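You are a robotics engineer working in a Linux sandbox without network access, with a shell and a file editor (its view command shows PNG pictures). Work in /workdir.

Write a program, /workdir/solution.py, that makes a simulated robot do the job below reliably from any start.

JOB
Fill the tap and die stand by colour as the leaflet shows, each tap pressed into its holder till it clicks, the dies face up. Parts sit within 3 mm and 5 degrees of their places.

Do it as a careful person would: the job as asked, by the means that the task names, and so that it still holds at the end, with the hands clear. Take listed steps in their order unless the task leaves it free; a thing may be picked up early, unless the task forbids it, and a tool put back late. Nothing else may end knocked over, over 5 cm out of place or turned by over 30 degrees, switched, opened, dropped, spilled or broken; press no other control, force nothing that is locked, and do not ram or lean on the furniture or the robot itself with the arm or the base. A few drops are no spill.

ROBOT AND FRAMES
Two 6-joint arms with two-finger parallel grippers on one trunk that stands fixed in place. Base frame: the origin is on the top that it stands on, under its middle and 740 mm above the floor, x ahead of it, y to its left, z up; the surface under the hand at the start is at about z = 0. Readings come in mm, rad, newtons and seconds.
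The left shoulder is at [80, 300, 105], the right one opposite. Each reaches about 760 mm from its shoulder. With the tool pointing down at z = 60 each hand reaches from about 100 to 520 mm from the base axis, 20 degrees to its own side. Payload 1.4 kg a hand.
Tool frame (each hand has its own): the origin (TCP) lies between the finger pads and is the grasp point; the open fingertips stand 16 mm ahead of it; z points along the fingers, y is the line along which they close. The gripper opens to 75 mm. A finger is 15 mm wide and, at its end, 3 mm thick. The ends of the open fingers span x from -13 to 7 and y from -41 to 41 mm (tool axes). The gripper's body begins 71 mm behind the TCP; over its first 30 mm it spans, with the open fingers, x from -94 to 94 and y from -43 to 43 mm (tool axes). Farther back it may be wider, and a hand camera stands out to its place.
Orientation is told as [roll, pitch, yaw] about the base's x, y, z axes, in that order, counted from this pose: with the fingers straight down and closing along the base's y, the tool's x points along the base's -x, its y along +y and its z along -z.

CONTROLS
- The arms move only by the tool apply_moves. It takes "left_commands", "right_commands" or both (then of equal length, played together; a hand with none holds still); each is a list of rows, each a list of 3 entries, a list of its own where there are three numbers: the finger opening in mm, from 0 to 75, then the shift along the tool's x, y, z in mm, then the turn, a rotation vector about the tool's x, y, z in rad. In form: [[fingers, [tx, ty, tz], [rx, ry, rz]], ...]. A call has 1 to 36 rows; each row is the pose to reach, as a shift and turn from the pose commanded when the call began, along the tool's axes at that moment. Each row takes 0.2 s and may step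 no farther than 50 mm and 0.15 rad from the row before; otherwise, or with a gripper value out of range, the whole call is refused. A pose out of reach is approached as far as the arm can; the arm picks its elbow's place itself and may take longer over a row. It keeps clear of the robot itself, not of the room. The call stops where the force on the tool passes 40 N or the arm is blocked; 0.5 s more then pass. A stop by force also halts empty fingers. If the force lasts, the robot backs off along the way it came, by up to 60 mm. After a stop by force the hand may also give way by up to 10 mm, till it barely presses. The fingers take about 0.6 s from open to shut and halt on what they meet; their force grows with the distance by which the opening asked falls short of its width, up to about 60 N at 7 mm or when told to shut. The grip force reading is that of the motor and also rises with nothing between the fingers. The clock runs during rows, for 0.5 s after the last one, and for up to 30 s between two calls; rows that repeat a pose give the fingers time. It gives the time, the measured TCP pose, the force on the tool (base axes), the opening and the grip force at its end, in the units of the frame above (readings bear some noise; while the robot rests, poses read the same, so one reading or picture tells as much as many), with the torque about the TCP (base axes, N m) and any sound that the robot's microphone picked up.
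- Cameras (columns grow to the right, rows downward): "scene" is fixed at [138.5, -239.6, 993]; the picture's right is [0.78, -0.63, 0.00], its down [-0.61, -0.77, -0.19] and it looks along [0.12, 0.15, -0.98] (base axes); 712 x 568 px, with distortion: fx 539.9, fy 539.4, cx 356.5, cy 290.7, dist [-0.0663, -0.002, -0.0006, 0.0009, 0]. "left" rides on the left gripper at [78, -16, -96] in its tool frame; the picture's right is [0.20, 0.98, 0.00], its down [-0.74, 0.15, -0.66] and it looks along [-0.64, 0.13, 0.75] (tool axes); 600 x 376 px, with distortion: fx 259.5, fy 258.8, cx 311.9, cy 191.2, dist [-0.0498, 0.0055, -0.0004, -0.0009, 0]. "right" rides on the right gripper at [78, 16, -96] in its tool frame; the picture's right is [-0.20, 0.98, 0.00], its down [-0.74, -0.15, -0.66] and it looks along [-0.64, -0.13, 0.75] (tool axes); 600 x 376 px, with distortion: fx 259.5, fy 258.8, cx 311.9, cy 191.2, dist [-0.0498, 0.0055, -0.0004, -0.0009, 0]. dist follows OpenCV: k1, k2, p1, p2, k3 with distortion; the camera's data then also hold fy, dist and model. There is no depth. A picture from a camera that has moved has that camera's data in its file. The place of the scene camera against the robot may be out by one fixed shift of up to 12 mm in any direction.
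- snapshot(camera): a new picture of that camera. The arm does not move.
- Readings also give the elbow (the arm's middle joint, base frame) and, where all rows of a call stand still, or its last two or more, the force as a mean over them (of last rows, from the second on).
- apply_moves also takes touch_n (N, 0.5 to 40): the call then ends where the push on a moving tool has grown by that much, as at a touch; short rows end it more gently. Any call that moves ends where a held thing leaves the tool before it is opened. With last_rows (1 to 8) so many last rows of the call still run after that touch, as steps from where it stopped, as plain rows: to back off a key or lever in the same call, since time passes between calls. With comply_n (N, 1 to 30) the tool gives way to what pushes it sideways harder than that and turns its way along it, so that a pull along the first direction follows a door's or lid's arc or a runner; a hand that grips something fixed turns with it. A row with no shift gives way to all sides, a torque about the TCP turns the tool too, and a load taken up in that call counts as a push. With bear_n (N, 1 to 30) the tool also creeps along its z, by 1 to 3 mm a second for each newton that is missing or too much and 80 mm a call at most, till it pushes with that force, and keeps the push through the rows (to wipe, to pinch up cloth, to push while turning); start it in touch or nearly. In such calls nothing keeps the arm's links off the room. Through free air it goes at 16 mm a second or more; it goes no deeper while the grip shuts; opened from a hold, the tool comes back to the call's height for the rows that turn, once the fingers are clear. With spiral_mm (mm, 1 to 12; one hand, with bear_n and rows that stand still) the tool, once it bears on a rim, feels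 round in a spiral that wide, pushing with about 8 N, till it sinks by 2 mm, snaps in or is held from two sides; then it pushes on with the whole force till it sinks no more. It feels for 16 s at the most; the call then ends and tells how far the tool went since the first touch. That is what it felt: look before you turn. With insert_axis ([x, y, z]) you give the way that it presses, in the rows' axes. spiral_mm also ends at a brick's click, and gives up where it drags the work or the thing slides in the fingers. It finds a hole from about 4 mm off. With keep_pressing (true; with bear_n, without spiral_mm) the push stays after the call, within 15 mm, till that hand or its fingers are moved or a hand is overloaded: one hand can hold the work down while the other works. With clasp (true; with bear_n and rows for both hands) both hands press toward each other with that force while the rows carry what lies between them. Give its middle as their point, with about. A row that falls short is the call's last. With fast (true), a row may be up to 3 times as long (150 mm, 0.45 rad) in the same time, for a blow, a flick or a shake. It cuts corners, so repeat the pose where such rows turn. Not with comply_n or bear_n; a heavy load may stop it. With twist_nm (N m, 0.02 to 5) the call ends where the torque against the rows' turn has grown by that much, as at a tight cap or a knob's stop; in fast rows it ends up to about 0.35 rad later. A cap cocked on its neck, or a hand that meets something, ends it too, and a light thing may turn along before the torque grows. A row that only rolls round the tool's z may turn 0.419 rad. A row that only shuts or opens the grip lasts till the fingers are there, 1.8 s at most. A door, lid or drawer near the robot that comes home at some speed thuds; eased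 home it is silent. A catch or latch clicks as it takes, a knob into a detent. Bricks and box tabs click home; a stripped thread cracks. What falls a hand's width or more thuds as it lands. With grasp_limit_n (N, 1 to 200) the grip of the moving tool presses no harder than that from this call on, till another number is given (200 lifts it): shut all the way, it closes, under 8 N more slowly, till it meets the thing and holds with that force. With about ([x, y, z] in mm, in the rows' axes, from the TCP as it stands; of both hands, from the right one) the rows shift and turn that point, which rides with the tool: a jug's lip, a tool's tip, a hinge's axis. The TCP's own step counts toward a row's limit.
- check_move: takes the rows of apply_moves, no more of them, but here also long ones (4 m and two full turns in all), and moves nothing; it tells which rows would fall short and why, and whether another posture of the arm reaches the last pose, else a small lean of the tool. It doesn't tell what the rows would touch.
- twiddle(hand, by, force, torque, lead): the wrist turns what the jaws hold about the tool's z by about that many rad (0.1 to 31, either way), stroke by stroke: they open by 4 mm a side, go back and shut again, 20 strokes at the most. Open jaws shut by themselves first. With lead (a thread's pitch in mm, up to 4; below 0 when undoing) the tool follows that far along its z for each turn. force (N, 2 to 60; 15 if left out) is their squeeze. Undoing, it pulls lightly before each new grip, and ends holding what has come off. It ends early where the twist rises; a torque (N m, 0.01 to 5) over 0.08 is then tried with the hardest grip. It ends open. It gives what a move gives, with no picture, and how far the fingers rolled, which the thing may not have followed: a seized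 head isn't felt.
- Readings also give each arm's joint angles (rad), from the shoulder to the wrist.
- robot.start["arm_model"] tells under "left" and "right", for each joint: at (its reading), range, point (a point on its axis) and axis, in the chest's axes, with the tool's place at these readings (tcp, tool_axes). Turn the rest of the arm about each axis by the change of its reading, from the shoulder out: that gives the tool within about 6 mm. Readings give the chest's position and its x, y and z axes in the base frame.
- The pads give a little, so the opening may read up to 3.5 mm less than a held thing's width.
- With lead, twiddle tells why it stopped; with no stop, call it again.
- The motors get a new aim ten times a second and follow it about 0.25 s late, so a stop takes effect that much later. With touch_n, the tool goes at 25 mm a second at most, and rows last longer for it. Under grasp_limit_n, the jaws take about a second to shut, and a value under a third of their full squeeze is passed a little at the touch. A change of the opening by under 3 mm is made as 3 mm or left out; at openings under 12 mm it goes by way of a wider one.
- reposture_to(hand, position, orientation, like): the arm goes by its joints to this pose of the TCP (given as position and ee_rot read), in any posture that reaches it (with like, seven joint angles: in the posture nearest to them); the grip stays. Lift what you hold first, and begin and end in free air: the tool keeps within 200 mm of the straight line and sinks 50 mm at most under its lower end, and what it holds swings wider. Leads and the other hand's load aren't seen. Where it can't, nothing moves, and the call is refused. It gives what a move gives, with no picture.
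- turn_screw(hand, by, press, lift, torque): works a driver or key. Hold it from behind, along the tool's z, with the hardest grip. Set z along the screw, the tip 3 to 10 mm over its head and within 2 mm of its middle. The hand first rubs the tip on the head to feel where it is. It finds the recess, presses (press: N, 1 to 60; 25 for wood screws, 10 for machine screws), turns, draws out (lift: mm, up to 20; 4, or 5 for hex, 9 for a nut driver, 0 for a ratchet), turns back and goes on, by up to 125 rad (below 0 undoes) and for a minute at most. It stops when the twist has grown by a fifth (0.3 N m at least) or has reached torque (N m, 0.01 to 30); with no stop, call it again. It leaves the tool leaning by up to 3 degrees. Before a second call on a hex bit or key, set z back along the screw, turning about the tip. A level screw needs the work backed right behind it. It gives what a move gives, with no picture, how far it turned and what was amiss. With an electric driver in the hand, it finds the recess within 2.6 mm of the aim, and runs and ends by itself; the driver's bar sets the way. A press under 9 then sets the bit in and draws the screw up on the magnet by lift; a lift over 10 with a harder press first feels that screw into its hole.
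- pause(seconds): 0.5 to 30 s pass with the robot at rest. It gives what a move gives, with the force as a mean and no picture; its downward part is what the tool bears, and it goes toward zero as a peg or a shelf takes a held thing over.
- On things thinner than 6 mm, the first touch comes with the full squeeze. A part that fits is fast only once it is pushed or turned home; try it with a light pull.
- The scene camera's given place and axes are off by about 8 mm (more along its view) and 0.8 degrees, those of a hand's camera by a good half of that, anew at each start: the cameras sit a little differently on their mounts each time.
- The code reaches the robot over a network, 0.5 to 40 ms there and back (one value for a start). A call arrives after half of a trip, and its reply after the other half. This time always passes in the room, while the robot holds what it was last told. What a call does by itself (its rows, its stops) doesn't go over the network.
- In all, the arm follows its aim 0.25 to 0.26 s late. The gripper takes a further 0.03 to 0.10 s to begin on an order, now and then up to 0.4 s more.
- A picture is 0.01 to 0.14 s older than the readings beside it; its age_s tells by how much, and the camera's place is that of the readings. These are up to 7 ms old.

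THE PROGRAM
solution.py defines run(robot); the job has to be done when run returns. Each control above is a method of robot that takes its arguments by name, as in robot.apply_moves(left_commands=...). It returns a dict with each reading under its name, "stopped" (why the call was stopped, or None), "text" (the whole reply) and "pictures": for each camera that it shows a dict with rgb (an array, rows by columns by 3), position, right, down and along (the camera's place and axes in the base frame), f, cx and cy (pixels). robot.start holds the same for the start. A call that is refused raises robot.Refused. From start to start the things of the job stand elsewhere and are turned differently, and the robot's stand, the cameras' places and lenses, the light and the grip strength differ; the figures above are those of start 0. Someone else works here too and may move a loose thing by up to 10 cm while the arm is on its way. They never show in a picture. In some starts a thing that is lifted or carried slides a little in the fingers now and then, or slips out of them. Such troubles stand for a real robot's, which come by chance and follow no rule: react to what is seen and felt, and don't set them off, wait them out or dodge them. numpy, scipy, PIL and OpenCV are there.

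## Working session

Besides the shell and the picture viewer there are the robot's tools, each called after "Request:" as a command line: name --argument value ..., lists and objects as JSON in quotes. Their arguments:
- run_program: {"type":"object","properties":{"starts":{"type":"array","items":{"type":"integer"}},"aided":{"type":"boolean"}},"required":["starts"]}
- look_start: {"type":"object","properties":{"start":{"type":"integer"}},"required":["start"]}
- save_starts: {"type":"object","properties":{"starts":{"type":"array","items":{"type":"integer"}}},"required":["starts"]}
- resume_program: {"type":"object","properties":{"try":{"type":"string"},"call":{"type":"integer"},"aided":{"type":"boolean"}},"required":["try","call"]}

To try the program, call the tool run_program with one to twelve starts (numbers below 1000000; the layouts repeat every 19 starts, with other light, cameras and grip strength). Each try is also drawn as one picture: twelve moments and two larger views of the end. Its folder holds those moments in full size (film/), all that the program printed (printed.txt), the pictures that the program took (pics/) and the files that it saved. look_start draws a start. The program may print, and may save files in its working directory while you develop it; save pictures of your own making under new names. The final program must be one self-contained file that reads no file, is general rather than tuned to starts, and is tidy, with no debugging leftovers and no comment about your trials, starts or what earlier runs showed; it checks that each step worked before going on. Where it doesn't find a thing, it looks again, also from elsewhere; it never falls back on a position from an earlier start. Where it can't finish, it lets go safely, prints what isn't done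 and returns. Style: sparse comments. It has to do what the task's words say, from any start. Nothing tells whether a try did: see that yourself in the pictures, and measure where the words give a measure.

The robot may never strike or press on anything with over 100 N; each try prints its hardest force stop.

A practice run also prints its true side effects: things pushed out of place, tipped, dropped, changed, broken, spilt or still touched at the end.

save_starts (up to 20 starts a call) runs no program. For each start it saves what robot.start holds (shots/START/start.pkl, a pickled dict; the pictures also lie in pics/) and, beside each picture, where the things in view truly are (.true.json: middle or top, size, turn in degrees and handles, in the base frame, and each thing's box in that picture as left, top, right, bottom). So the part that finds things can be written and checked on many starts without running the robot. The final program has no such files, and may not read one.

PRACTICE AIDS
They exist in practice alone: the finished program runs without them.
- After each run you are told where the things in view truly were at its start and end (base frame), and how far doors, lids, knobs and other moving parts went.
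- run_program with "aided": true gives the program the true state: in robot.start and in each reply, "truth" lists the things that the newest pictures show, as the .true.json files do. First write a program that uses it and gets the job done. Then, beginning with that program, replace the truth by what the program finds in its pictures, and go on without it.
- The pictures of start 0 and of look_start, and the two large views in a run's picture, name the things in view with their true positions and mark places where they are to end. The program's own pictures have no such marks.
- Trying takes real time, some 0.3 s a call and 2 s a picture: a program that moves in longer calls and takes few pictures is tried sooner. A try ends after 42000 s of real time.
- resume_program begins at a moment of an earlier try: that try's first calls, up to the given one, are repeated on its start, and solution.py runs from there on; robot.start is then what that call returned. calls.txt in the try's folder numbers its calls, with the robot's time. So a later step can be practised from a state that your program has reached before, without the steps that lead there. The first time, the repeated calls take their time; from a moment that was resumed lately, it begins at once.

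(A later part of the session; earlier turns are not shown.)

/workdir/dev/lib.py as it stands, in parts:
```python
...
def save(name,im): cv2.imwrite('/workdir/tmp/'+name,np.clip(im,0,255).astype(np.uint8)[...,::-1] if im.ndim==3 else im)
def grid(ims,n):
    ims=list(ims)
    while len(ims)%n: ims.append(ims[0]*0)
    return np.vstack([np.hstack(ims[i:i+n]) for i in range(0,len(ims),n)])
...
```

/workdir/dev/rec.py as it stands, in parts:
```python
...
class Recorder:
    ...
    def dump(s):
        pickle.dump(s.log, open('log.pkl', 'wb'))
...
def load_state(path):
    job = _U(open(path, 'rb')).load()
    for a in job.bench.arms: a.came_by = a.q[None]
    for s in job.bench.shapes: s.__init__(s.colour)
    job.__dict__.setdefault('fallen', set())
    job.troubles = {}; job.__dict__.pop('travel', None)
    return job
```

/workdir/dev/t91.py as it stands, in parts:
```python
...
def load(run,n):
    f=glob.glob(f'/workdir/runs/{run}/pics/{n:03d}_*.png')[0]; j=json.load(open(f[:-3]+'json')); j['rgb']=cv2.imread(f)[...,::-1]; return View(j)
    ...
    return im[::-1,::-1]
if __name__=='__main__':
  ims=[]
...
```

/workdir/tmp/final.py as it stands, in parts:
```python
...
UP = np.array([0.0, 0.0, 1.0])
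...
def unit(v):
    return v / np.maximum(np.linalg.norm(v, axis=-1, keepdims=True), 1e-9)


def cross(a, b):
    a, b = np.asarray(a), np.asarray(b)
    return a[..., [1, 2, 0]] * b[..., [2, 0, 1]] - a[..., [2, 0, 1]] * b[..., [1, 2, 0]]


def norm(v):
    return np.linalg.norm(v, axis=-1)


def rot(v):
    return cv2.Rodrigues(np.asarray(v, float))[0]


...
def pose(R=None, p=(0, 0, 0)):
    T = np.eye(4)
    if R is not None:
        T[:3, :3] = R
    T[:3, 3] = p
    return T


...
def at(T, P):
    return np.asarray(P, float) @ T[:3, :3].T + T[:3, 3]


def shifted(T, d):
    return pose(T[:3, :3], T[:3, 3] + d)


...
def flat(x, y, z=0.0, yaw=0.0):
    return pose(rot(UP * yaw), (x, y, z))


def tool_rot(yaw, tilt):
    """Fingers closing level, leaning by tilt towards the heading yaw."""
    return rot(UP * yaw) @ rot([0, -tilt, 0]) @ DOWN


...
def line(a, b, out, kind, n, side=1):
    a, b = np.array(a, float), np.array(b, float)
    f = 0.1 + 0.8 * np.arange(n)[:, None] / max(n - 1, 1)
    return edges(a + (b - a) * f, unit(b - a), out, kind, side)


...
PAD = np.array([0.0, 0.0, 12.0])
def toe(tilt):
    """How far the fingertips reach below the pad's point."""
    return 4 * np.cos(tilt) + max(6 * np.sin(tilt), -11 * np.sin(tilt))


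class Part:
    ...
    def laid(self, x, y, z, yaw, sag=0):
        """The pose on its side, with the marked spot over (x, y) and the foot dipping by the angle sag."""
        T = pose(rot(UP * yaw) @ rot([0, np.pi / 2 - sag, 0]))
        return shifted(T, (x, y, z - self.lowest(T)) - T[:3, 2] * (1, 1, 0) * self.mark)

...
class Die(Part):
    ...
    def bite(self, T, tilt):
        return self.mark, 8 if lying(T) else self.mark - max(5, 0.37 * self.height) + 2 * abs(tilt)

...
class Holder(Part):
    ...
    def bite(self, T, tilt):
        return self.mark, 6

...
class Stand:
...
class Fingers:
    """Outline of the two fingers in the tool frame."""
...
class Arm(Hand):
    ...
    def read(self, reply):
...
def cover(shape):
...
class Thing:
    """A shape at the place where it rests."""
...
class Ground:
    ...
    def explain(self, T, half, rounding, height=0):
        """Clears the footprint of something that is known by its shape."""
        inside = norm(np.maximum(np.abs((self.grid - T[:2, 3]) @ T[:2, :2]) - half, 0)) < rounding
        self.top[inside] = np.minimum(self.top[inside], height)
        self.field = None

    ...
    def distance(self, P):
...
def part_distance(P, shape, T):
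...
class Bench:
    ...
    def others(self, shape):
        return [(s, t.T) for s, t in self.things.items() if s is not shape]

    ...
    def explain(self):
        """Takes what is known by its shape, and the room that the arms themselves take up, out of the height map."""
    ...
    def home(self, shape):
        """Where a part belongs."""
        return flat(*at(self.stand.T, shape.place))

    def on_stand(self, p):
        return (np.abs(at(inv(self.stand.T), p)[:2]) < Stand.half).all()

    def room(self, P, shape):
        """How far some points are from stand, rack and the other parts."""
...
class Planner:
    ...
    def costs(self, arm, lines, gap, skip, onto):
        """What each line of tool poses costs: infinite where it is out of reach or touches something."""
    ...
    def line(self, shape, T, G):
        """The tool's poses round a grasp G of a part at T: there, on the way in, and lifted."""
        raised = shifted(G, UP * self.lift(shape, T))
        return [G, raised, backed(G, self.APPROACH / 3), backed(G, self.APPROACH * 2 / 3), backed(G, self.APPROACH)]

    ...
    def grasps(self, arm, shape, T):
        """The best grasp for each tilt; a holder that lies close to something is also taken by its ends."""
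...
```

View /workdir/tmp/a.png

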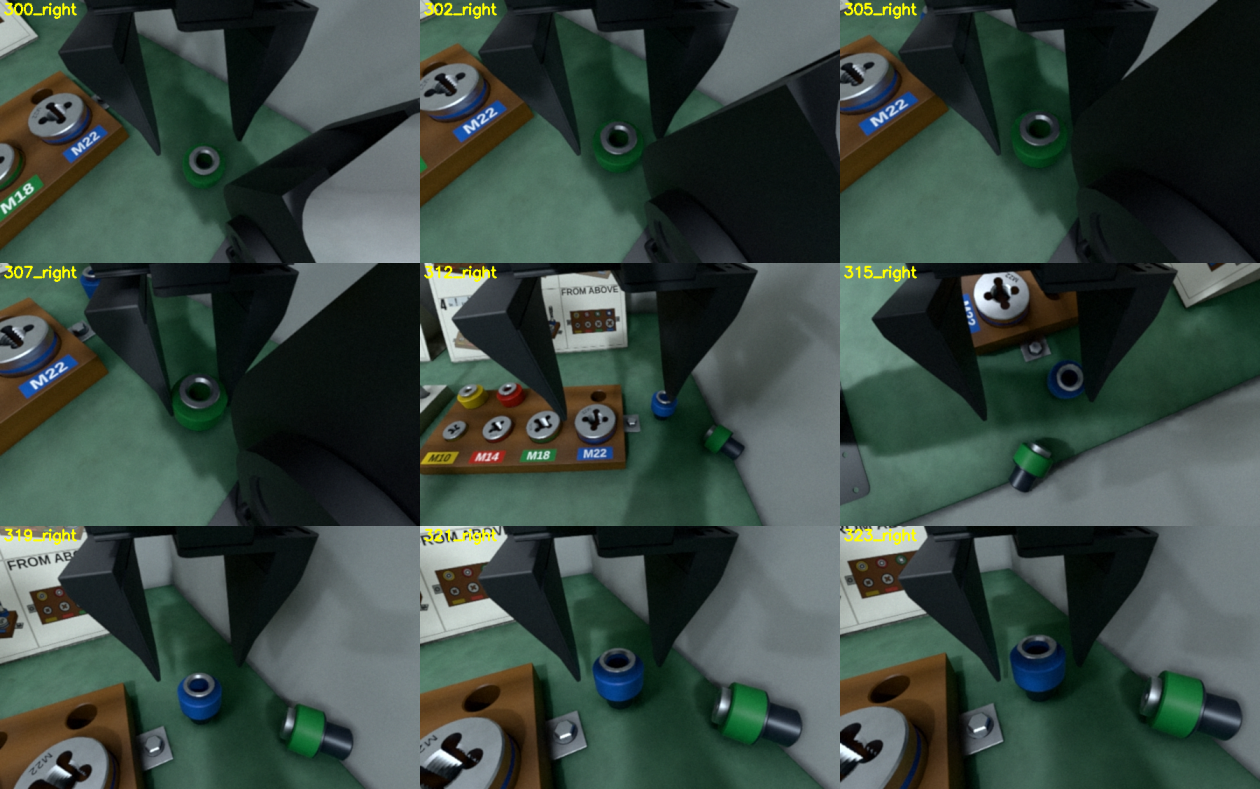

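```bash
cd /workdir && sed -n '/^class Part/,/^class Holder/p' src/b_vision.py; cat src/e_bench.py
```

```text
class Part:
    """A round part, with its origin in the middle of its foot."""

    def __init__(self, colour):
        self.colour, self.name = colour, COLOURS[colour] + " " + type(self).__name__.lower()

    def grasp(self, T, R):
        """The tool's pose, turned by R, that takes the part at T."""
        tilt = np.arctan2(-R[2, 0], -R[2, 2])
        waist, bite = self.bite(T, tilt)
        p = at(T, UP * (self.height / 2 if endwise(R.T @ T[:3, :3]) else waist))
        return pose(R, np.r_[p[:2], max(p[2] - bite, 1.0) + toe(tilt)] - R @ PAD)

    def span(self, held):
        """The widest that the part is between the fingers."""
        return self.height + 16 * norm(held[::2, 2]) if endwise(held) else 2 * self.radius

    def laid(self, x, y, z, yaw, sag=0):
        """The pose on its side, with the marked spot over (x, y) and the foot dipping by the angle sag."""
        T = pose(rot(UP * yaw) @ rot([0, np.pi / 2 - sag, 0]))
        return shifted(T, (x, y, z - self.lowest(T)) - T[:3, 2] * (1, 1, 0) * self.mark)

    def lowest(self, T):
        return T[2, 3] + min(T[2, 2] * end - r * norm(T[:2, 2]) for r, *ends in self.solids for end in ends)

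    def painted_at(self, p, R, eye):
        """The pose, turned by R, at which the eye sees the middle of the paint at p."""
        rows = self.outline((eye - p) @ R + UP * self.mark)
        paint = rows[rows[:, 9] == self.colour, :3]
        return pose(R, p - R @ (paint.mean(0) if len(paint) else UP * self.mark))

    def likeness(self, view, T):
        return 1.0

    def visible(self, rows, eye):
        rows = np.vstack(rows)
        for r, z0, z1 in self.solids:
            rows = rows[~blocked(rows[:, :3], eye, r - 0.5, z0 + 0.5, z1 - 0.5)]
        return rows


class Die(Part):
    rest, depth, sags, turn_step = 0.0, 4.0, (0.0, -np.pi / 2), 0.25

    def __init__(self, colour):
        super().__init__(colour)
        self.radius, self.height = ((15, 11), (19, 14), (22.5, 18), (27.5, 22))[colour]
        self.solids, self.mark, self.slim = [(self.radius, 0, self.height)], self.height / 2, self.radius
        self.weight, self.paint = 6.3e-5 * np.pi * self.radius ** 2 * self.height, 8 * self.radius
        self.spot = STEEL, self.height, np.array([0.65, 0.9, 1.15, 1.5]) * self.radius
        self.place = np.array([-17.5, Stand.COLUMNS[colour], Stand.height - self.depth])

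    def bite(self, T, tilt):
        return self.mark, 8 if lying(T) else self.mark - max(5, 0.37 * self.height) + 2 * abs(tilt)

    def turned_over(self, T):
        return T @ pose(DOWN, UP * self.height)

    def lettering(self, view, T):
        """How much dark lettering a picture shows round the face; the four holes cancel out."""
        P = spokes(144)[0][:, None] * np.linspace(0.5, 0.96, 24)[:, None] * self.radius + UP * self.height
        dark = cv2.morphologyEx(view.kind_at(LIGHT, view.project(at(T, P))), cv2.MORPH_BLACKHAT, np.ones((1, 13)))
        quarters = ndimage.uniform_filter1d(dark[:, 8:16].mean(1), 13, mode="wrap").reshape(4, 36)
        return quarters - np.median(quarters, 0)

    def outline(self, eye):
        r, middle = self.radius, self.height / 2
        way = np.sign(eye[2] - middle)
        far = circle(UP * (middle + way * (middle - 0.5)), r - 0.4, STEEL, 48)
        near = circle(UP * (middle + way * (middle - 1.0)), r, LIGHT, 48)
        band = stripe(eye, r + 0.1, middle - 2, middle + 2, self.colour, 32)
        if abs(eye[2] - middle) - middle > 0.22 * norm(eye):
            return np.vstack([far[~facing(far, eye)], near[facing(near, eye)], band])
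        under = circle(UP * (middle - way * (middle - 0.7)), r - 0.3, LIGHT, 24, 0)
        return np.vstack([band, limbs(eye, r, middle - 2, middle + 2, self.colour, 4), under[facing(under, eye)]])


class Holder(Part):


# ---------------------------------------------------------------- what is where

class Bench:
    """The robot's knowledge of the bench, kept up from its pictures."""
    RACK_HALF, RACK_HEIGHT, PITCH = np.array([125.0, 24.0]), 27.0, 65.0
    # Look-out poses about an arm's base: inward heading, radius, height, turn, tilt, finger opening.
    LOOKOUTS = ((0, 280, 170, 0, 15, 75), (5, 200, 170, -50, 5, 55), (10, 150, 155, 0, -3, 75), (30, 240, 190, 0, 20, 30),
                (55, 190, 170, 50, 4, 75), (55, 270, 195, 0, 20, 10), (45, 320, 185, -50, 20, 45), (15, 300, 180, 50, 15, 75),
                (15, 200, 190, 0, 10, 75))

    def __init__(self, robot):
        self.robot, self.scene, self.ground = robot, Camera(), Ground()
        self.arms = [Arm(robot, side) for side in ("right", "left")]
        self.shapes = [kind(colour) for kind in (Die, Holder, Tap) for colour in range(4)]
        self.things, self.last_seen, self.sightings, self.stand, self.rack = {}, {}, [], None, None

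    def picture(self, arm=None):
        name = arm.side if arm else "scene"
        view = View(self.robot.snapshot(camera=name)["pictures"][name])
        view.source, view.state, view.gap = (arm, (arm.q, arm.way), arm.gap) if arm else (self.scene, view.T, None)
        view.arms = [(other, other.posture, other.gap) for other in self.arms if other is not arm]
        return self.aimed(view)

    def aimed(self, view):
        """Gives a picture its camera's present estimate, and masks the robot in it."""
        view.T = view.source.camera(view.state)
        view.open[:] = 1
        if view.source is not self.scene:
            view.source.mask(view, view.gap)
        for arm, q, gap in view.arms:
            centres, radii = arm.balls(q[None], gap)
            balls = list(zip(centres[0], radii)) + [(p, r) for a, b, r in arm.bones(q[None]) for p in np.linspace(a[0], b[0], 8)]
            for p, r in balls:
                if (p - view.eye) @ view.T[:3, 2] > 0.6 * np.linalg.norm(p - view.eye):
                    cv2.circle(view.open, view.project(p).round().astype(int).tolist(), int(r * view.scale(p)), 0, -1)
        return view

    def others(self, shape):
        return [(s, t.T) for s, t in self.things.items() if s is not shape]

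    def forget(self, shape):
        self.last_seen[shape] = self.things.pop(shape).T[:3, 3]

    def match(self, view, shape, T, reach, spread=(0.005, 0.005, 0.005, 5, 5, 3), others=None):
        """Fits a shape to a picture within reach of the pose T."""
        others = self.others(shape) if others is None else others
        d = T[:3, 3] - view.eye
        if isinstance(shape, Part):
            if d @ view.T[:3, 2] < 0.5 * norm(d):
                return Fit(view, shape, T, spread, reaches=())
            if upright(T) and (isinstance(shape, Tap) or self.on_stand(T[:3, 3])):
                others = others + [(Plinth, flat(*T[:2, 3]))]
        if reach:
            step = np.clip(1.6 / view.scale(T[:3, 3]), reach / 20, reach / 2)
            T = best_shift(view, shape, T, disc(reach, step), others)
        back = np.kron(np.eye(2), T[:3, :3].T)
        return Fit(view, shape, T, back @ np.diag(np.square(spread)) @ back.T, others, (4, 3, 2))

    def leeway(self, shape, T):
        """How far a resting part's pose may differ from T, as turns about and shifts along the base's axes."""
        if lying(T):
            return (0.02, 0.02, 0.05, 4, 4, 2) if isinstance(shape, Die) else (0.06, 0.06, 0.12, 4, 4, 2)
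        if self.on_stand(T[:3, 3]):
            return 0.04, 0.04, 0.005, 4, 4, 2.5
        return 0.005, 0.005, 0.005, 4, 4, 0.6 if isinstance(shape, Tap) else 2

    @staticmethod
    def sure(fit):
        enough = {Stand: 60, Die: 24, Holder: 26, Tap: 15}[type(fit.shape)] * (0.4 if fit.support > 0.85 else 1)
        return fit.support > 0.5 and fit.count > enough

    def sight_stand(self, view, reach, others=()):
        fit = self.match(view, self.stand.shape, self.stand.T, reach, [0.02] * 3 + [6] * 3, self.others(None) + list(others))
        if self.sure(fit):
            self.sightings.append(Sighting(self.stand, fit))
            return fit

    def look(self, arm, held=None):
        """Takes a picture with a hand's camera, and learns from all that it shows."""
        view = self.picture(arm)
        carried = [(held[0], arm.T @ held[1])] if held else []
        self.sightings = [s for s in self.sightings if s.source is not arm or np.abs(s.state[0] - arm.q).max() > 0.07]
        self.sight_stand(view, 6, carried)
        for shape, thing in self.things.items():
            if view.scale(thing.T[:3, 3]) > 0.9 and not self.on_stand(thing.T[:3, 3]) and thing.T[2, 2] > 0.99:
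                fit = self.match(view, shape, thing.T, 7, others=self.others(shape) + carried)
                if self.sure(fit):
                    self.sightings.append(Sighting(thing, fit))
        adjust(self.sightings, 1)
        self.ground.carve(self.aimed(view))
        return view

    def merit(self, views, shape, T, reach):
        """How strongly the pictures speak for a part at T, and where they put it."""
        total, weights, sum_p = 0.0, 1e-6, T[:3, 3] * 1e-6
        for view in views:
            size = view.scale(T[:3, 3])
            if size < 0.42 or not view.sees(view.project(at(T, UP * shape.height / 2))):
                continue
            fit = self.match(view, shape, T, reach)
            weight = fit.shown * min(size, 1.2)
            total += weight * np.clip(fit.support - 0.45, -0.1, 1)
            if self.sure(fit):
                weights, sum_p = weights + weight ** 2, sum_p + weight ** 2 * fit.T[:3, 3]
        return total, shifted(T, (sum_p / weights - T[:3, 3]) * (1, 1, 0))

    def refine(self, views, shape, T):
        """One pose from several pictures, each of which may be a little out."""
        for reach in (8, 3, 0):
            H, g = np.diag(1 / np.square([0.25] * 3 + [10] * 3)), np.zeros(6)
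            for view in views:
                fit = self.match(view, shape, T, reach, [0.07] * 3 + [4] * 3)
                if fit.support > 0.35:
                    info = np.linalg.inv(np.linalg.inv(fit.info + np.eye(6) * 1e-4) + np.diag(np.square([0.015] * 3 + [1.2] * 3)))
                    D = inv(T) @ fit.T
                    H, g = H + info, g + info @ np.r_[rotvec(D[:3, :3]), D[:3, 3]]
            T = nudged(T, np.linalg.solve(H, g))
        return T

    def rested(self, views, shape, T):
        """The pose near T in which a part rests on a flat top or in a seat, unless the pictures show it leaning."""
        T = self.refine(views, shape, T)
        mark, ends = at(T, UP * shape.mark), [UP * 0, UP * shape.height]
        levels = (Stand.height, shape.place[2]) if self.on_stand(mark) else (0, shape.rest)
        poses = [flat(*mark[:2], z) for z in levels]
        poses += [shape.laid(*mark[:2], levels[0], np.arctan2(T[1, 2], T[0, 2]), sag) for sag in shape.sags]
        misses = [norm(at(P, ends) - at(T, ends)).max() + shape.slim * norm(P[:3, 2] - T[:3, 2]) / 2 for P in poses]
        level, leaning = poses[np.argmin(misses)], shifted(T, UP * max(-shape.lowest(T), 0))
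        if min(misses) < 4 or min(misses) < 14 and self.merit(views, shape, level, 8)[0] > 0.6 * self.merit(views, shape, T, 8)[0]:
            return level
        return leaning

    def plausible(self, shape, T):
        """Whether a part at T is clear of the known things, and has something to rest on."""
        low, room = shape.lowest(T), self.room(at(T, [UP * shape.mark]), shape)[0]
        return room > 1 and (low < 12 or low < 50 and room < shape.height - shape.mark + shape.radius)

    def hunt(self, views, shape, allowed):
        """Poses in which a fallen part may be: at each unexplained patch of its colour, the attitude that shows best."""
        known = [at(self.stand.T, rectangle(self.stand.shape.label(shape.colour), 15, 31, 0, 2, 2)[:, :3])]
        known += [at(T, np.vstack([(r + 3) * spokes(12)[0] + UP * z for z in (z0 - 2, z1 + 2)]))
                  for other, T in self.others(shape) if other.colour == shape.colour for r, z0, z1 in other.solids]
        shifts, guesses = disc(0.3 * shape.slim + 1.6, 0.15 * shape.slim + 0.75), []
        for view in views:
            for ray, area in view.without(known).blobs(shape.colour):
                depth = (25 - view.eye[2]) / min(ray[2], -0.01)
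                p = view.eye + depth * ray
                if view.focal[0] < 0.42 * depth or not 0.15 < area * depth ** 2 / shape.paint < 2.5 or not allowed(p):
                    continue
                poses = [shape.painted_at(p, R, view.eye) for R in attitudes(shape.turn_step)]
                poses.sort(key=lambda T: -scan(view, shape, T, shifts).max() * shape.likeness(view, T))
                poses = [shifted(T, ray * (z - shape.lowest(T)) / ray[2]) for T in poses[:12] for z in (0, 8, 17, 26.5, 36, 46)]
                scored = [(sum(scan(v, shape, T, shifts).max() * shape.likeness(v, T) for v in views) * (1 - T[2, 3] / 400), T)
                          for T in poses if self.plausible(shape, T)]
                guesses += sorted(scored, key=lambda g: -g[0])[:6]
        for _, T in sorted(guesses, key=lambda g: -g[0])[:20]:
            T = self.rested([view for view in views if view.scale(T[:3, 3]) > 0.42], shape, T)
            if self.plausible(shape, T):
                yield T

    def standing(self, views, shape, allowed):
        """Places, with their merits, where a part may stand on the bench or in the rack."""
        guesses, tried = [], []
        for view in views:
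            for p in spots(view, *shape.spot, allowed=allowed):
                fit = self.match(view, shape, flat(p[0], p[1], shape.rest), 12)
                if fit.support > 0.4:
                    guesses.append((fit.count, flat(*fit.T[:2, 3], shape.rest)))
        for _, T in sorted(guesses, key=lambda g: -g[0]):
            if len(tried) < 5 and all(norm(T[:3, 3] - t[:3, 3]) > 12 for _, t in tried):
                tried.append(self.merit(views, shape, T, 8))
        return tried

    def discover(self, views, shape):
        merit, T = max(self.standing(views, shape, self.ground.near_bare(FIELD)), key=lambda t: t[0], default=(0, None))
        if merit > 0.15:
            self.things[shape] = Thing(shape, T)

    def locate(self, views, shape, guess=None):
        """The merit and pose of the best sign of a part, however it lies: anywhere, or at and round a guess."""

        def allowed(P):
            return self.ground.near_bare(P, 35) & (guess is None or norm((P - at(guess, UP * shape.mark))[..., :2]) < 70)

        tried, poses = self.standing(views, shape, allowed(FIELD)), list(self.hunt(views, shape, allowed))
        for T in poses + [guess] * (guess is not None and bool(self.plausible(shape, guess))):
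            tried.append((0.85 * self.merit(views, shape, T, 8)[0] * np.mean([shape.likeness(view, T) for view in views]), T))
        say("  locate", [(round(float(m), 2), at(T, UP * shape.height / 2).round(), round(angle(T[:3, 2], UP))) for m, T in sorted(tried, key=lambda t: -t[0])[:3]])  #D
        return max(tried, key=lambda t: t[0], default=(0, None))

    def find_rack(self, views, taps):
        """Finds the white rack round any tap that was found, then looks for the others in its holes."""
        seeds = [self.things[tap].T[:2, 3] for tap in taps if tap in self.things]
        yaws = np.radians(range(0, 360, 2))
        poses = [flat(*p, 0, yaw) @ flat(x * self.PITCH, 0) for p in seeds for x in (0.5, 1.5) for yaw in yaws]
        if not poses:
            return
        poses += [self.rack] * (self.rack is not None)
        top = np.array([(x, y, self.RACK_HEIGHT) for x in range(-117, 118, 13) for y in (-17, 17)])
        beside = np.vstack([top * (1, 1.9, 1), [(x, y, self.RACK_HEIGHT) for x in (-136, 136) for y in range(-16, 17, 4)]])
        score = np.zeros(len(poses))
        for points, weight in ((top, 1), (beside, -0.7)):
            P = np.array([at(T, points) for T in poses])
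            for view in views:
                uv = view.project(P)
                score += weight * ((view.kind_at(STEEL, uv) - 0.5) * view.sees(uv)).mean(1)
        if self.rack is not None and score[-1] > score.max() - 0.15 * len(views):
            return
        self.rack = poses[score.argmax()]
        holes = [self.rack @ flat(x * self.PITCH, 0, Tap.rest) for x in (-1.5, -0.5, 0.5, 1.5)]
        for tap in taps:
            if tap not in self.things or min(norm((self.things[tap].T - T)[:2, 3]) for T in holes) > 10:
                self.things.pop(tap, None)
                merit, T = max((self.merit(views, tap, flat(*T[:3, 3]), 8) for T in holes), key=lambda m: m[0])
                if merit > 0.15:
                    self.things[tap] = Thing(tap, T)

    def calibrate(self, views, reach):
        self.sightings = []
        for view in views:
            self.aimed(view)
            if not self.sight_stand(view, min(reach, 25)) and view.first:
                self.sightings.append(Sighting(self.stand, view.first))
            wide = view.source is not self.scene and view.source is not self.arms[0]
            for thing in self.things.values():
                if view.scale(thing.T[:3, 3]) > 0.42:
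                    fit = self.match(view, thing.shape, thing.T, reach if wide else min(reach, 10))
                    if self.sure(fit):
                        self.sightings.append(Sighting(thing, fit))
        adjust(self.sightings)
        for view in views:
            self.aimed(view)

    def chart(self, views):
        self.ground = Ground()
        for view in views:
            self.ground.carve(view)

    def explain(self):
        """Takes what is known by its shape, and the room that the arms themselves take up, out of the height map."""
        if self.rack is not None:
            self.ground.explain(self.rack, self.RACK_HALF, 16)
        self.ground.explain(self.stand.T, Stand.half, 12)
        self.ground.explain(self.stand.T, Stand.half + (-45, 30), 10, 10)
        self.ground.explain(flat(-30, 20), (50, 420), 10, 60)
        for arm in self.arms:
            self.ground.explain(flat(*arm.chain.base), (40, 100), 10, 10)
            self.ground.explain(flat(*arm.chain.base), 0, 125, 10)
            for lookout in self.LOOKOUTS:
                self.ground.explain(flat(*arm.lookout(*lookout[:5])[:2, 3]), 0, 110, lookout[2] - 30)
        for shape, thing in self.things.items():
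            for z in np.linspace(0, shape.height, 5):
                self.ground.explain(flat(*at(thing.T, UP * z)[:2]), 0, shape.radius + 12)

    def home(self, shape):
        """Where a part belongs."""
        return flat(*at(self.stand.T, shape.place))

    def on_stand(self, p):
        return (np.abs(at(inv(self.stand.T), p)[:2]) < Stand.half).all()

    def room(self, P, shape):
        """How far some points are from stand, rack and the other parts."""
        room = box_distance(P, self.stand.T, Stand.half, Stand.height)
        if self.rack is not None:
            room = np.minimum(room, box_distance(P, self.rack, self.RACK_HALF, self.RACK_HEIGHT))
        for other, T in self.others(shape):
            room = np.minimum(room, part_distance(P, other, T))
        return room

    def survey(self):
        """Looks round from above both bases, learns the cameras' errors, and finds stand and parts."""
        views, self.rack = [], None
        for arm in self.arms[::-1]:
            for i, lookout in enumerate(self.LOOKOUTS):
                arm.opening = lookout[5]
                arm.run([arm.chain.ik(arm.lookout(*lookout[:5]))])
                views += [self.picture(source) for source in [arm] + [None] * (i in (2, 5, 8))]
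        for arm in self.arms:
            arm.fit_mount([(view, view.gap) for view in views if view.source is arm])
        stand = Stand()
        for view in views:
            fit = find_stand(self.aimed(view), stand)
            view.first = fit if fit and self.sure(fit) else None
        fits = [view.first for view in views if view.first]
        if not fits:
            return False
        middle = min(fits, key=lambda f: sum(np.linalg.norm(f.T[:3, 3] - g.T[:3, 3]) for g in fits)).T
        self.stand = Thing(stand, flat(*middle[:2, 3], 0, np.arctan2(middle[1, 0], middle[0, 0])))
        adjust([Sighting(self.stand, fit) for fit in fits if np.linalg.norm(fit.T[:3, 3] - middle[:3, 3]) < 90])
        self.calibrate(views, 12)
        trusted = [view for view in views if view.source is not self.arms[1]]
        self.chart(trusted)
        for shape in self.shapes:
            self.discover(trusted[::2], shape)
        self.calibrate(views, 35)
        self.calibrate(views, 10)
        self.chart(views)
        for shape in self.shapes:
            self.things.pop(shape, None)
            self.discover(views, shape)
        self.find_rack(views, self.shapes[8:])
        self.calibrate(views, 6)
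        self.chart(views)
        self.explain()
        self.views = views  #D
        return True
```

```bash
cd /workdir && ls dev | tr '\n' ' '; echo; cat dev/e10.py; echo ------; cat dev/rec.py | head -90; ls runs/*/log.pkl | tail -30 | tr '\n' ' '; ls runs/*/state*.pkl 2>/dev/null | tail -8| tr '\n' ' '
```

```text
arm1.py both.sh cam0.py cmp.py drops.py e1.py e10.py e11.py e12.py e13.py e14.py e15.py e16.py e17.py e18.py e19.py e2.py e3.py e4.py e5.py e6.py e7.py e8.py e9.py ed.py ends.py final.py kin0.py late.py lib.py lib8.py mem.py mem2.py mk.sh mon.sh n.sh pics.py pp.py rec.py shapefit.py smoke.py sum.py sv.py t1.py t10.py t11.py t12.py t13.py t14.py t15.py t16.py t17.py t18.py t19.py t2.py t20.py t21.py t22.py t23.py t24.py t25.py t26.py t27.py t28.py t3.py t30.py t31.py t32.py t33.py t34.py t35.py t36.py t37.py t38.py t39.py t4.py t40.py t41.py t42.py t43.py t5.py t50.py t51.py t52.py t53.py t54.py t55.py t56.py t57.py t58.py t59.py t6.py t60.py t61.py t62.py t63.py t64.py t65.py t66.py t67.py t68.py t69.py t7.py t70.py t71.py t72.py t73.py t74.py t75.py t76.py t77.py t78.py t8.py t80.py t81.py t82.py t83.py t84.py t85.py t86.py t87.py t88.py t89.py t89o.py t9.py t90.py t91.py 


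_run = run
def run(robot):
    global REC
    REC = Recorder(robot)
    try: _run(REC)
    except Exception: say(traceback.format_exc()); print(traceback.format_exc()[-400:])
    finish()
------


import pickle, time, traceback
np.set_printoptions(precision=1, suppress=True, linewidth=200)
class Recorder:
    def __init__(s, robot):
        s.robot, s.start, s.Refused, s.log = robot, robot.start, robot.Refused, [('start', {}, robot.start)]
    def __getattr__(s, name):
        def call(**kw):
            r = getattr(s.robot, name)(**kw); s.log.append((name, kw, r)); return r
        return call
    def dump(s):
        pickle.dump(s.log, open('log.pkl', 'wb'))
REC = None; SHOWN = []; NOTES = []; T0 = time.time()
def say(*a):
    NOTES.append('%4d ' % (len(REC.log) - 1 if REC else 0) + ' '.join(str(round(x, 2) if isinstance(x, float) else x) for x in a))
def describe(G):
    return '(yaw %d tilt %d)' % (np.degrees(np.arctan2(-G[0, 1], G[1, 1])), round(np.degrees(np.arctan2(-G[2, 0], -G[2, 2]))))
def truth(shape):
    c, k = shape.name.split(); name = c + {'die': ' banded die', 'holder': ' tap holder', 'tap': ' ringed tap'}[k]
    for t in REC.log[-1][2].get('truth') or []:
        if t['name'] == name: say('  TRUE', name, t['centre'], 'tilt', t['tilt'], t['foot_top_z'])
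def remark(r):
    ex = [l for l in r.get('text', '').split('\n') if not l.startswith(('left_', 'right_', 'chest', 'clock', 'head')) and 'joints allow' not in l and l.strip()]
    if REC and len(REC.log) > 1 and (ex or r.get('stopped')): say('REMARK', r.get('stopped'), ex)
def compare(shape, T, rim):
    tr = {t['name']: t for t in REC.log[-1][2].get('truth') or []}
    c, k = shape.name.split()
    if k == 'tap' and c + ' ringed tap' in tr and c + ' tap holder' in tr:
        say('  ERR', np.array(tr[c + ' ringed tap']['centre']) - tr[c + ' tap holder']['centre'] - UP * 23 - (at(T, UP * shape.height / 2) - rim))
    name = c + {'die': ' banded die', 'holder': ' tap holder'}.get(k, '')
    if name in tr: say('  ERR', np.array(tr[name]['centre']) - at(T, UP * shape.height / 2), 'rim', rim)
def show(view, items, tag):
    SHOWN.append((len(REC.log) - 1, tag, view.T.copy(), [(s.name, T.copy()) for s, T in items]))
def finish():
    REC.dump(); pickle.dump(SHOWN, open('shown.pkl', 'wb')); open('notes.txt', 'w').write('\n'.join(NOTES) + '\n')
    print('real time %.0f' % (time.time() - T0))
class _P(pickle.Pickler):
    def persistent_id(s, o):
        if isinstance(o, type) and globals().get(o.__name__) is o and o.__module__ == Job.__module__: return o.__name__
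        if type(o).__name__ in ('Recorder', 'Dropper') or getattr(o, '__name__', '') == 'watched': return 'REC'
class _U(pickle.Unpickler):
    def persistent_load(s, n): return globals()[n]
def save_state(job, folder='.'):
    job.bench.views = None; field, job.bench.ground.field = job.bench.ground.field, None
    _P(open('%s/state_%d.pkl' % (folder, len(REC.log) - 1), 'wb')).dump(job)
    job.bench.ground.field = field
def load_state(path):
    job = _U(open(path, 'rb')).load()
    for a in job.bench.arms: a.came_by = a.q[None]
    for s in job.bench.shapes: s.__init__(s.colour)
    job.__dict__.setdefault('fallen', set())
    job.troubles = {}; job.__dict__.pop('travel', None)
    return job
runs/023_start303/log.pkl runs/025_start295/log.pkl runs/025_start297/log.pkl runs/025_start298/log.pkl runs/025_start319/log.pkl runs/026_start285/log.pkl runs/026_start311/log.pkl runs/026_start319/log.pkl runs/026_start321/log.pkl runs/028_start402/log.pkl runs/029_start402/log.pkl runs/030_start404/log.pkl runs/030_start405/log.pkl runs/030_start406/log.pkl runs/030_start407/log.pkl runs/031_start401/log.pkl runs/031_start404/log.pkl runs/031_start405/log.pkl runs/031_start407/log.pkl runs/032_start311/log.pkl runs/032_start321/log.pkl runs/032_start400/log.pkl runs/032_start403/log.pkl runs/036_start419/log.pkl runs/036_start425/log.pkl runs/037_start425/log.pkl runs/038_start425/log.pkl runs/042_start442/log.pkl runs/042_start453/log.pkl runs/043_start453/log.pkl runs/042_start453/state_220.pkl runs/042_start453/state_252.pkl runs/042_start453/state_274.pkl runs/042_start453/state_313.pkl runs/042_start453/state_355.pkl runs/042_start453/state_396.pkl runs/042_start453/state_42.pkl runs/042_start453/state_80.pkl 
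```

```bash
cd /workdir && grep -n "^PAD\|^def toe\|^def tool_rot\|^def endwise\|^def lying\|^def upright\|^def frame" -A5 src/a_geom.py src/b_vision.py | cut -d- -f3- | cut -c1-160 | head -60; sed -n '/def balls/,/^$/p' src/b_vision.py; grep -l "next_move\|\.grasps(" dev/*.py | tr '\n' ' '
```

```text
src/a_geom.py:77:def tool_rot(yaw, tilt):
    """Fingers closing level, leaning by tilt towards the heading yaw."""
    return rot(UP * yaw) @ rot([0, -tilt, 0]) @ DOWN


def turn_onto(a, b):

src/a_geom.py:95:def frame(y, z):
    x = unit(cross(y, z))
    return np.c_[x, cross(z, x), z]


src/a_geom.py:100:def upright(T):
    return T[2, 2] > 0.7


src/a_geom.py:104:def lying(T):
    return abs(T[2, 2]) <= 0.7


src/a_geom.py:108:def endwise(held):
    """Whether the fingers close along a part's axis, given its pose in the tool's frame."""
    return abs(held[1, 2]) > 0.7


JOINTS = [0, 1, 3, 4, 5, 6]

src/b_vision.py:188:PAD = np.array([0.0, 0.0, 12.0])


src/b_vision.py:191:def toe(tilt):
    """How far the fingertips reach below the pad's point."""
    return 4 * np.cos(tilt) + max(6 * np.sin(tilt), -11 * np.sin(tilt))


class Part:
    def balls(self):
        out = []
        for z, back, thick in self.SECTIONS:
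            r = thick / 2
            for x in np.linspace(back + r, 7 - r, int((7 - back) / (r + 8)) + 1):
                out += [(x, s * (self.gap / 2 + r), z, r) for s in (1, -1)]
        return out

dev/t32.py dev/t36.py dev/t37.py dev/t69.py dev/t76.py dev/t86.py 
```

```bash
cd /workdir && cat dev/t86.py; echo -----; cat dev/drops.py; echo -----; cat dev/e19.py; echo ----; cat dev/e18.py; ls runs/03[0-8]*/state_4*.pkl runs/04[23]*/state_4?.pkl | awk -F/ '{print $2}' | uniq | tr '\n' ' '
```

```text
exec(open('/workdir/dev/lib.py').read())
job=load_state('runs/036_start425/state_42.pkl'); b=job.bench; pl=job.planner; s=b.shapes[6]
for p in [(121,-391),(171,-360),(140,-330),(130,-250),(100,-200),(90,-400),(60,-410)]:
    b.things[s]=Thing(s,flat(*p)); b.explain(); t=time.time(); m=pl.next_move(s)
    print(p,round(m.cost,1),m.arm and (m.arm.side,describe(m.grasp),m.target[:3,3]),'%.0fs'%(time.time()-t))
-----
import glob,re,sys
for f in sorted(glob.glob('/workdir/runs/%s*/notes.txt'%sys.argv[1])):
    L=open(f).read().split('\n'); print('==',f.split('/')[-2]); cur=None; ev={}; lasttrue={}
    for l in L:
        m=re.match(r'\s*(\d+) (\w+) (die|holder|tap) (left|right) \(yaw (\S+) tilt (\S+)\) (\S+) \[(.*)\]',l)
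        if m: cur=m[2]+' '+m[3]; ev.setdefault(cur,[]).append('%s:%s%s/%s c%s>%s'%(m[1],m[4][0],m[5],m[6],m[7],','.join(str(round(float(x))) for x in m[8].split())))
        m=re.match(r'\s*(\d+) DROP',l)
        if m: ev[cur].append('DROP@'+m[1])
        if 'left the tool' in l: ev[cur].append('SLIP')
        m=re.match(r'\s*(\d+) SNAG (.*)',l)
        if m and cur and not ev[cur][-1].startswith(('DROP','SLIP')): ev[cur].append('!'+m[2].replace('the ','')[:22])
        m=re.match(r'\s*(\d+)\s+found \[(.*)\] (\d+)',l)
        if m: pend='F%s(%s t%s)'%(m[1],','.join(str(round(float(x))) for x in m[2].split()),m[3]); fl=m[1]; ev.setdefault('?',[]).append(pend)
        m=re.match(r'\s*(\d+)\s+TRUE (\w+) (?:banded |tap |ringed )(\w+) \[(.*)\] tilt (\d+)',l)
        if m:
            k=m[2]+' '+m[3]; t='T(%s t%s)'%(m[4].replace('.0','').replace(' ',''),m[5])
            if ev.get('?'): ev.setdefault(k,[]).append(ev['?'].pop())
            if lasttrue.get(k)!=t: ev.setdefault(k,[]).append(t); lasttrue[k]=t
    for k,e in ev.items():
        if any(x.startswith(('DROP','SLIP')) for x in e) or k=='?' and e: print(' ',k+':',' '.join(e)[:int(sys.argv[2]) if len(sys.argv)>2 else 600])
-----


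def run(robot):
    global REC
    REC = Recorder(robot)
    try:
        job = Job(REC); b = job.bench; b.survey(); placing = job.planner.placing
        def forced(arm, shape, held, target):
            if b.on_stand(target[:3, 3]):
                d = target[:2, 3] - arm.chain.base
                job.planner.TURNS = np.radians([YAW[shape.colour]]) - np.arctan2(d[1], d[0])
            r = placing(arm, shape, held, target); job.planner.TURNS = Planner.TURNS
            return r if np.isfinite(r[0]) else placing(arm, shape, held, target)
        YAW = (-30, -39, -39, -39)
        job.planner.placing = forced
        for s in b.shapes[4:8]: job.fill(s, np.inf)
    except Exception: say(traceback.format_exc()); print(traceback.format_exc()[-400:])
    finish()
----


def run(robot):
    global REC
    REC = Recorder(robot)
    try:
        job = Job(REC); b = job.bench; b.survey(); save_state(job)
        s = b.shapes[6]; say('known', b.things[s].T[:3, 3]); b.forget(s)
        for d in (12, np.inf):
            if s not in job.done: job.fill(s, d)
        print('done' if s in job.done else 'NOT DONE', job.troubles.get(s))
    except Exception: say(traceback.format_exc()); print(traceback.format_exc()[-400:])
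    finish()
030_start404 030_start405 030_start406 030_start407 032_start311 032_start321 032_start400 032_start403 036_start419 036_start425 037_start425 038_start425 042_start442 042_start453 
```

```bash
cd /workdir && cat > dev/t92.py <<'E'
# Samples places where a dropped part may come to rest; writes tmp/lies.pkl
exec(open('/workdir/dev/lib.py').read())
import copy
STATES=[sorted(glob.glob(f'/workdir/runs/{r}/state_*.pkl'),key=lambda f:int(f.split('_')[-1][:-4]))[0] for r in '030_start404 030_start405 030_start406 030_start407 032_start311 032_start321 032_start400 032_start403 036_start419 036_start425 042_start442 042_start453'.split()]
def stage(f,k,T=None):
    job=load_state(f); b=job.bench
    for s in b.shapes[:k]: b.things[s]=Thing(s,b.home(s))
    s=b.shapes[k]; job.origin=b.things.pop(s).T[:3,3]
    if T is not None: b.things[s]=Thing(s,T); b.explain()
    return job,b,s
if __name__=='__main__':
    rng=np.random.default_rng(1); out=[]
    for f in STATES:
        for k in range(12):
            try: job,b,s=stage(f,k)
            except KeyError: continue
            balls=np.array(cover(s)); n=0
            def free(T,z):
                P=at(T,balls[:,:3]); room=b.room(P,s)-balls[:,3]
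                if z: room=np.min([part_distance(P,o,W) for o,W in b.others(s)]+[np.full(len(P),99.)],0)-balls[:,3]
                base=min(norm(P[:,:2]-a.chain.base).min() for a in b.arms)-60-s.radius
                return room.min()>0 and base>0 and b.ground.distance(at(T,[UP*s.height/2])*(1,1,0)+UP*20)[0]>3
            for _ in range(300):
                p=job.origin+(b.home(s)[:3,3]-job.origin)*rng.uniform(0,0.8)+rng.normal(0,45,3); yaw=rng.uniform(0,2*np.pi)
                z=Stand.height*b.on_stand(p)
                sag=rng.choice([0,np.pi/2,np.pi/2,np.pi/2]) if k<4 else s.sags[0]
                T=flat(p[0],p[1],z) if sag>1 else s.laid(p[0],p[1],z,yaw,sag)
                if z and (not all(b.on_stand(q) for q in at(T,[UP*s.height*.3,UP*s.height*.7])) or rng.random()<0.6) or not free(T,z): continue
                way=unit(cross(UP,T[:3,2]))*rng.choice([-1,1]) if sag<1 else UP*0
                for _ in range(int(rng.exponential(70)/2)):
                    N=shifted(T,2*way)
                    if z and not b.on_stand(at(N,UP*s.height/2)) or not free(N,z): break
                    T=N
                out.append((f,k,T)); n+=1
                if n==(1 if k<4 else 3): break
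    pickle.dump(out,open('/workdir/tmp/lies.pkl','wb')); print(len(out))
E
cat > dev/t93.py <<'E'
exec(open('/workdir/dev/t92.py').read().split("if __name__")[0])
L=pickle.load(open('/workdir/tmp/lies.pkl','rb')); half=int(sys.argv[1]); res={}
for i,(f,k,T) in enumerate(L):
    if i%2!=half: continue
    job,b,s=stage(f,k,T); t=time.time()
    res[i]=min([g[0][0] for g in (job.planner.grasps(a,s,T) for a in b.arms) if g],default=np.inf),time.time()-t
pickle.dump(res,open(f'/workdir/tmp/cov{sys.argv[2]}_{half}.pkl','wb'))
E
export OMP_NUM_THREADS=1 OPENBLAS_NUM_THREADS=1; time python3 dev/t92.py && (time (python3 dev/t93.py 0 A & python3 dev/t93.py 1 A; wait))
cat > dev/t94.py <<'E'
exec(open('/workdir/dev/t92.py').read().split("if __name__")[0])
L=pickle.load(open('/workdir/tmp/lies.pkl','rb')); res={}
for h in (0,1): res.update(pickle.load(open(f'/workdir/tmp/cov{sys.argv[1]}_{h}.pkl','rb')))
for name,ks in (('die',range(4)),('holder',range(4,8)),('tap',range(8,12))):
    c=np.array([res[i][0] for i in res if L[i][1] in ks]); print(name,len(c),'none',np.isinf(c).sum(),'>40',(c>40).sum(),'>20',(c>20).sum(),'time %.1f'%np.mean([res[i][1] for i in res if L[i][1] in ks]))
ims=[]
for i in sorted(res):
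    if np.isinf(res[i][0]):
        f,k,T=L[i]; job,b,s=stage(f,k,T); c=at(T,UP*s.height/2)
        g=np.stack(np.meshgrid(np.arange(64,-64,-1)*2.,np.arange(64,-64,-1)*2.,indexing='ij'),-1)+c[:2]; P=np.dstack([g,g[...,0]*0+15])
        im=np.full(P.shape,255,np.uint8); im[b.ground.distance(P)<0.1]=(150,150,150); im[b.room(P,s)<0]=(150,100,50)
        for a in b.arms: im[norm(P[...,:2]-a.chain.base)<52]=0
        P[...,2]=40
        for o,W in b.others(s): im[np.minimum(part_distance(P,o,W),part_distance(P-UP*30,o,W))<0]=(0,0,255)
        P[...,2]=c[2]; im[part_distance(P,s,T)<0]=(255,0,0); cv2.putText(im,str(i),(2,12),0,0.4,(0,120,0),1); im[0]=im[:,0]=0; ims.append(im)
save('a.png',grid(ims,10))
E
python3 dev/t94.py A
```

```text
336
die 48 none 6 >40 6 >20 12 time 0.5
holder 144 none 31 >40 34 >20 45 time 0.2
tap 144 none 68 >40 68 >20 80 time 0.2
real	0m19.734s
user	0m15.378s
sys	0m3.060s

real	1m5.365s
user	1m55.056s
sys	0m3.817s
```

View /workdir/tmp/a.png

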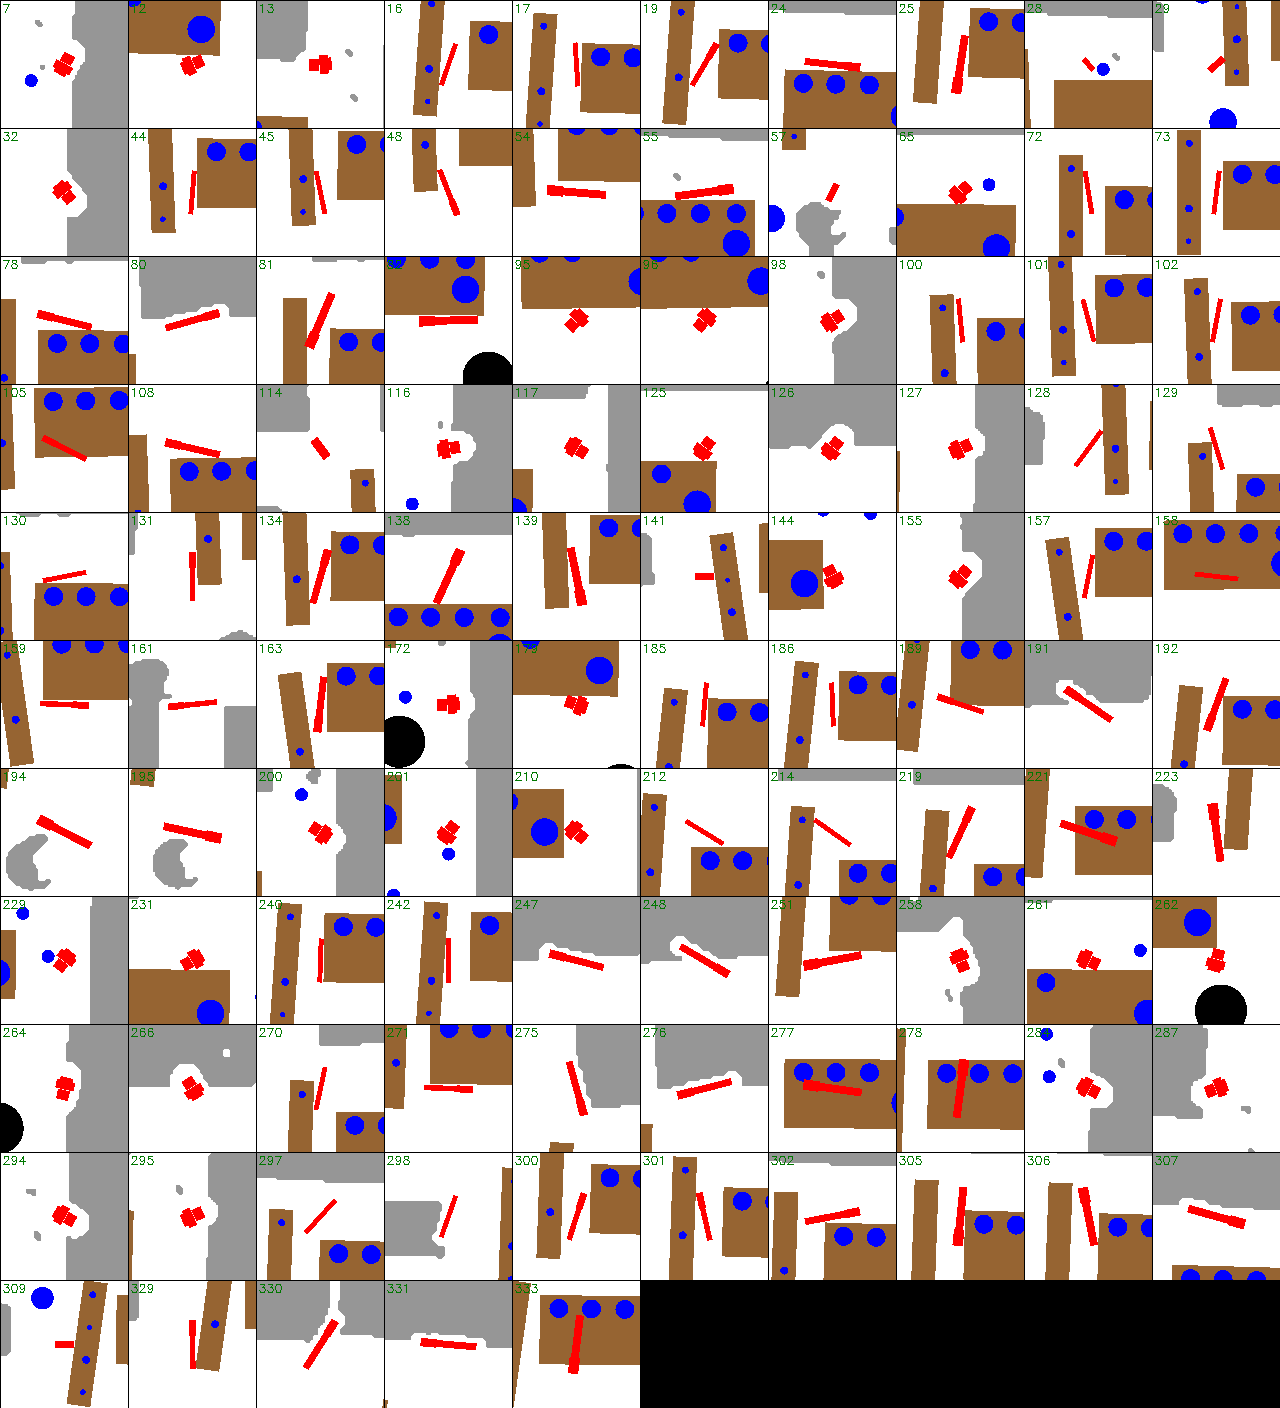

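```bash
cd /workdir && cat > dev/t95.py <<'E'
exec(open('/workdir/dev/t92.py').read().split("if __name__")[0])
L=pickle.load(open('/workdir/tmp/lies.pkl','rb')); half=int(sys.argv[1]); A={}; res={}
for h in (0,1): A.update(pickle.load(open(f'/workdir/tmp/covA_{h}.pkl','rb')))
bad=[i for i in sorted(A) if A[i][0]>40]
def quick(b,arm,G,gap,s):
    balls=np.array(Fingers(gap).balls()+[(x,y,-70,13) for x in (-83,-30) for y in (-32,32)]+[(85,0,-104,15)]); P=at(G,balls[:,:3])
    return (np.minimum(b.room(P,s)+(15 if b.on_stand(G[:3,3]) else 0),b.ground.distance(P))-balls[:,3]).min()>1
for i in bad[half::2]:
    f,k,T=L[i]; job,b,s=stage(f,k,T); t=time.time(); out=res[i]=[]
    onto="stand" if b.on_stand(T[:3,3]) else "table"; yaw0=np.arctan2(T[1,2],T[0,2])
    if isinstance(s,Tap): ws=[(66,2*s.radius,0)]+[(w,2*(s.slim if w<s.height-36 else s.radius),0) for w in (8,22,37,52,s.height-24,s.height-9)]
    elif isinstance(s,Holder): ws=[(30,38,0),(9,24.4,0),(23,46,1)]
    else: ws=[(s.mark,2*s.radius,0),(s.mark,s.height,1)]
    for arm in b.arms:
        if norm(T[:2,3]-arm.chain.base)>720: continue
        for (wi,(w,span,end)),margin in itertools.product(enumerate(ws),(18,10)):
            keys,lines=[],[]
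            for flip,tilt,roll,skew in itertools.product((0,np.pi),(-55,-42,-28,-14,0,14,28,42,55,66),(0,-10,10,-22,22),(0,-20,20)):
                yaw=yaw0+flip+end*np.pi/2+np.radians(skew); R=rot(np.radians(roll)*np.array([np.cos(yaw),np.sin(yaw),0]))@tool_rot(yaw,np.radians(tilt))
                p=at(T,UP*w); up=unit(UP-R[:,1]*R[2,1]); gap=span+margin+abs(skew)*0.3; z0=Stand.height*(onto=='stand')
                depth=min(s.bite(T,0)[1],(p[2]-z0-1-abs(R[2,1])*(gap/2+3))/up[2])
                if depth<2.5 or end and roll or gap>75 or roll and skew: continue
                G=pose(R,p+up*(toe(np.radians(tilt))-depth)-R@PAD)
                if quick(b,arm,G,gap,s): keys.append((wi,margin,tilt,roll,skew,end)); lines.append((job.planner.line(s,T,G),gap))
            for g in set(l[1] for l in lines):
                idx=[j for j,l in enumerate(lines) if l[1]==g]
                c=job.planner.costs(arm,[lines[j][0] for j in idx],g,[s],onto)
                out+=[(x,)+keys[j] for j,x in zip(idx,c) if np.isfinite(x)]
pickle.dump(res,open(f'/workdir/tmp/fam_{half}.pkl','wb'))
E
cat > dev/t96.py <<'E'
import pickle,numpy as np
L=pickle.load(open('/workdir/tmp/lies.pkl','rb')); R={}
for h in (0,1): R.update(pickle.load(open(f'/workdir/tmp/fam_{h}.pkl','rb')))
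def cover(opts):
    def ok(c,wi,m,t,r,sk,end): return (not wi or ('E' if end else 'W') in opts) and (m==18 or 'M' in opts) and (-45<t<50 or 'T' in opts) and (not r or 'R' in opts) and (not sk or 'S' in opts)
    return [i for i in R if not any(ok(*g) for g in R[i])]
for o in ['','W','E','M','T','R','S','WEM','WEMT','WEMR','WEMS','WEMTR','WEMTS','WETRS','WEMTRS']:
    left=cover(o); print('%-7s'%o,[sum(L[i][1] in ks for i in left) for ks in (range(4),range(4,8),range(8,12))])
print(sorted(left))
E
export OMP_NUM_THREADS=1 OPENBLAS_NUM_THREADS=1; time (python3 dev/t95.py 0 & python3 dev/t95.py 1; wait); python3 dev/t96.py
```

```text
        [6, 31, 68]
W       [6, 24, 38]
E       [3, 29, 68]
M       [5, 29, 63]
T       [6, 31, 68]
R       [5, 21, 60]
S       [5, 26, 61]
WEM     [2, 21, 32]
WEMT    [2, 21, 32]
WEMR    [2, 10, 16]
WEMS    [1, 7, 26]
WEMTR   [2, 10, 16]
WEMTS   [1, 7, 26]
WETRS   [1, 8, 24]
WEMTRS  [1, 5, 14]
[17, 24, 44, 57, 73, 82, 102, 157, 159, 163, 186, 200, 229, 240, 242, 270, 275, 284, 287, 294]
real	1m58.531s
user	3m18.126s
sys	0m1.673s
```

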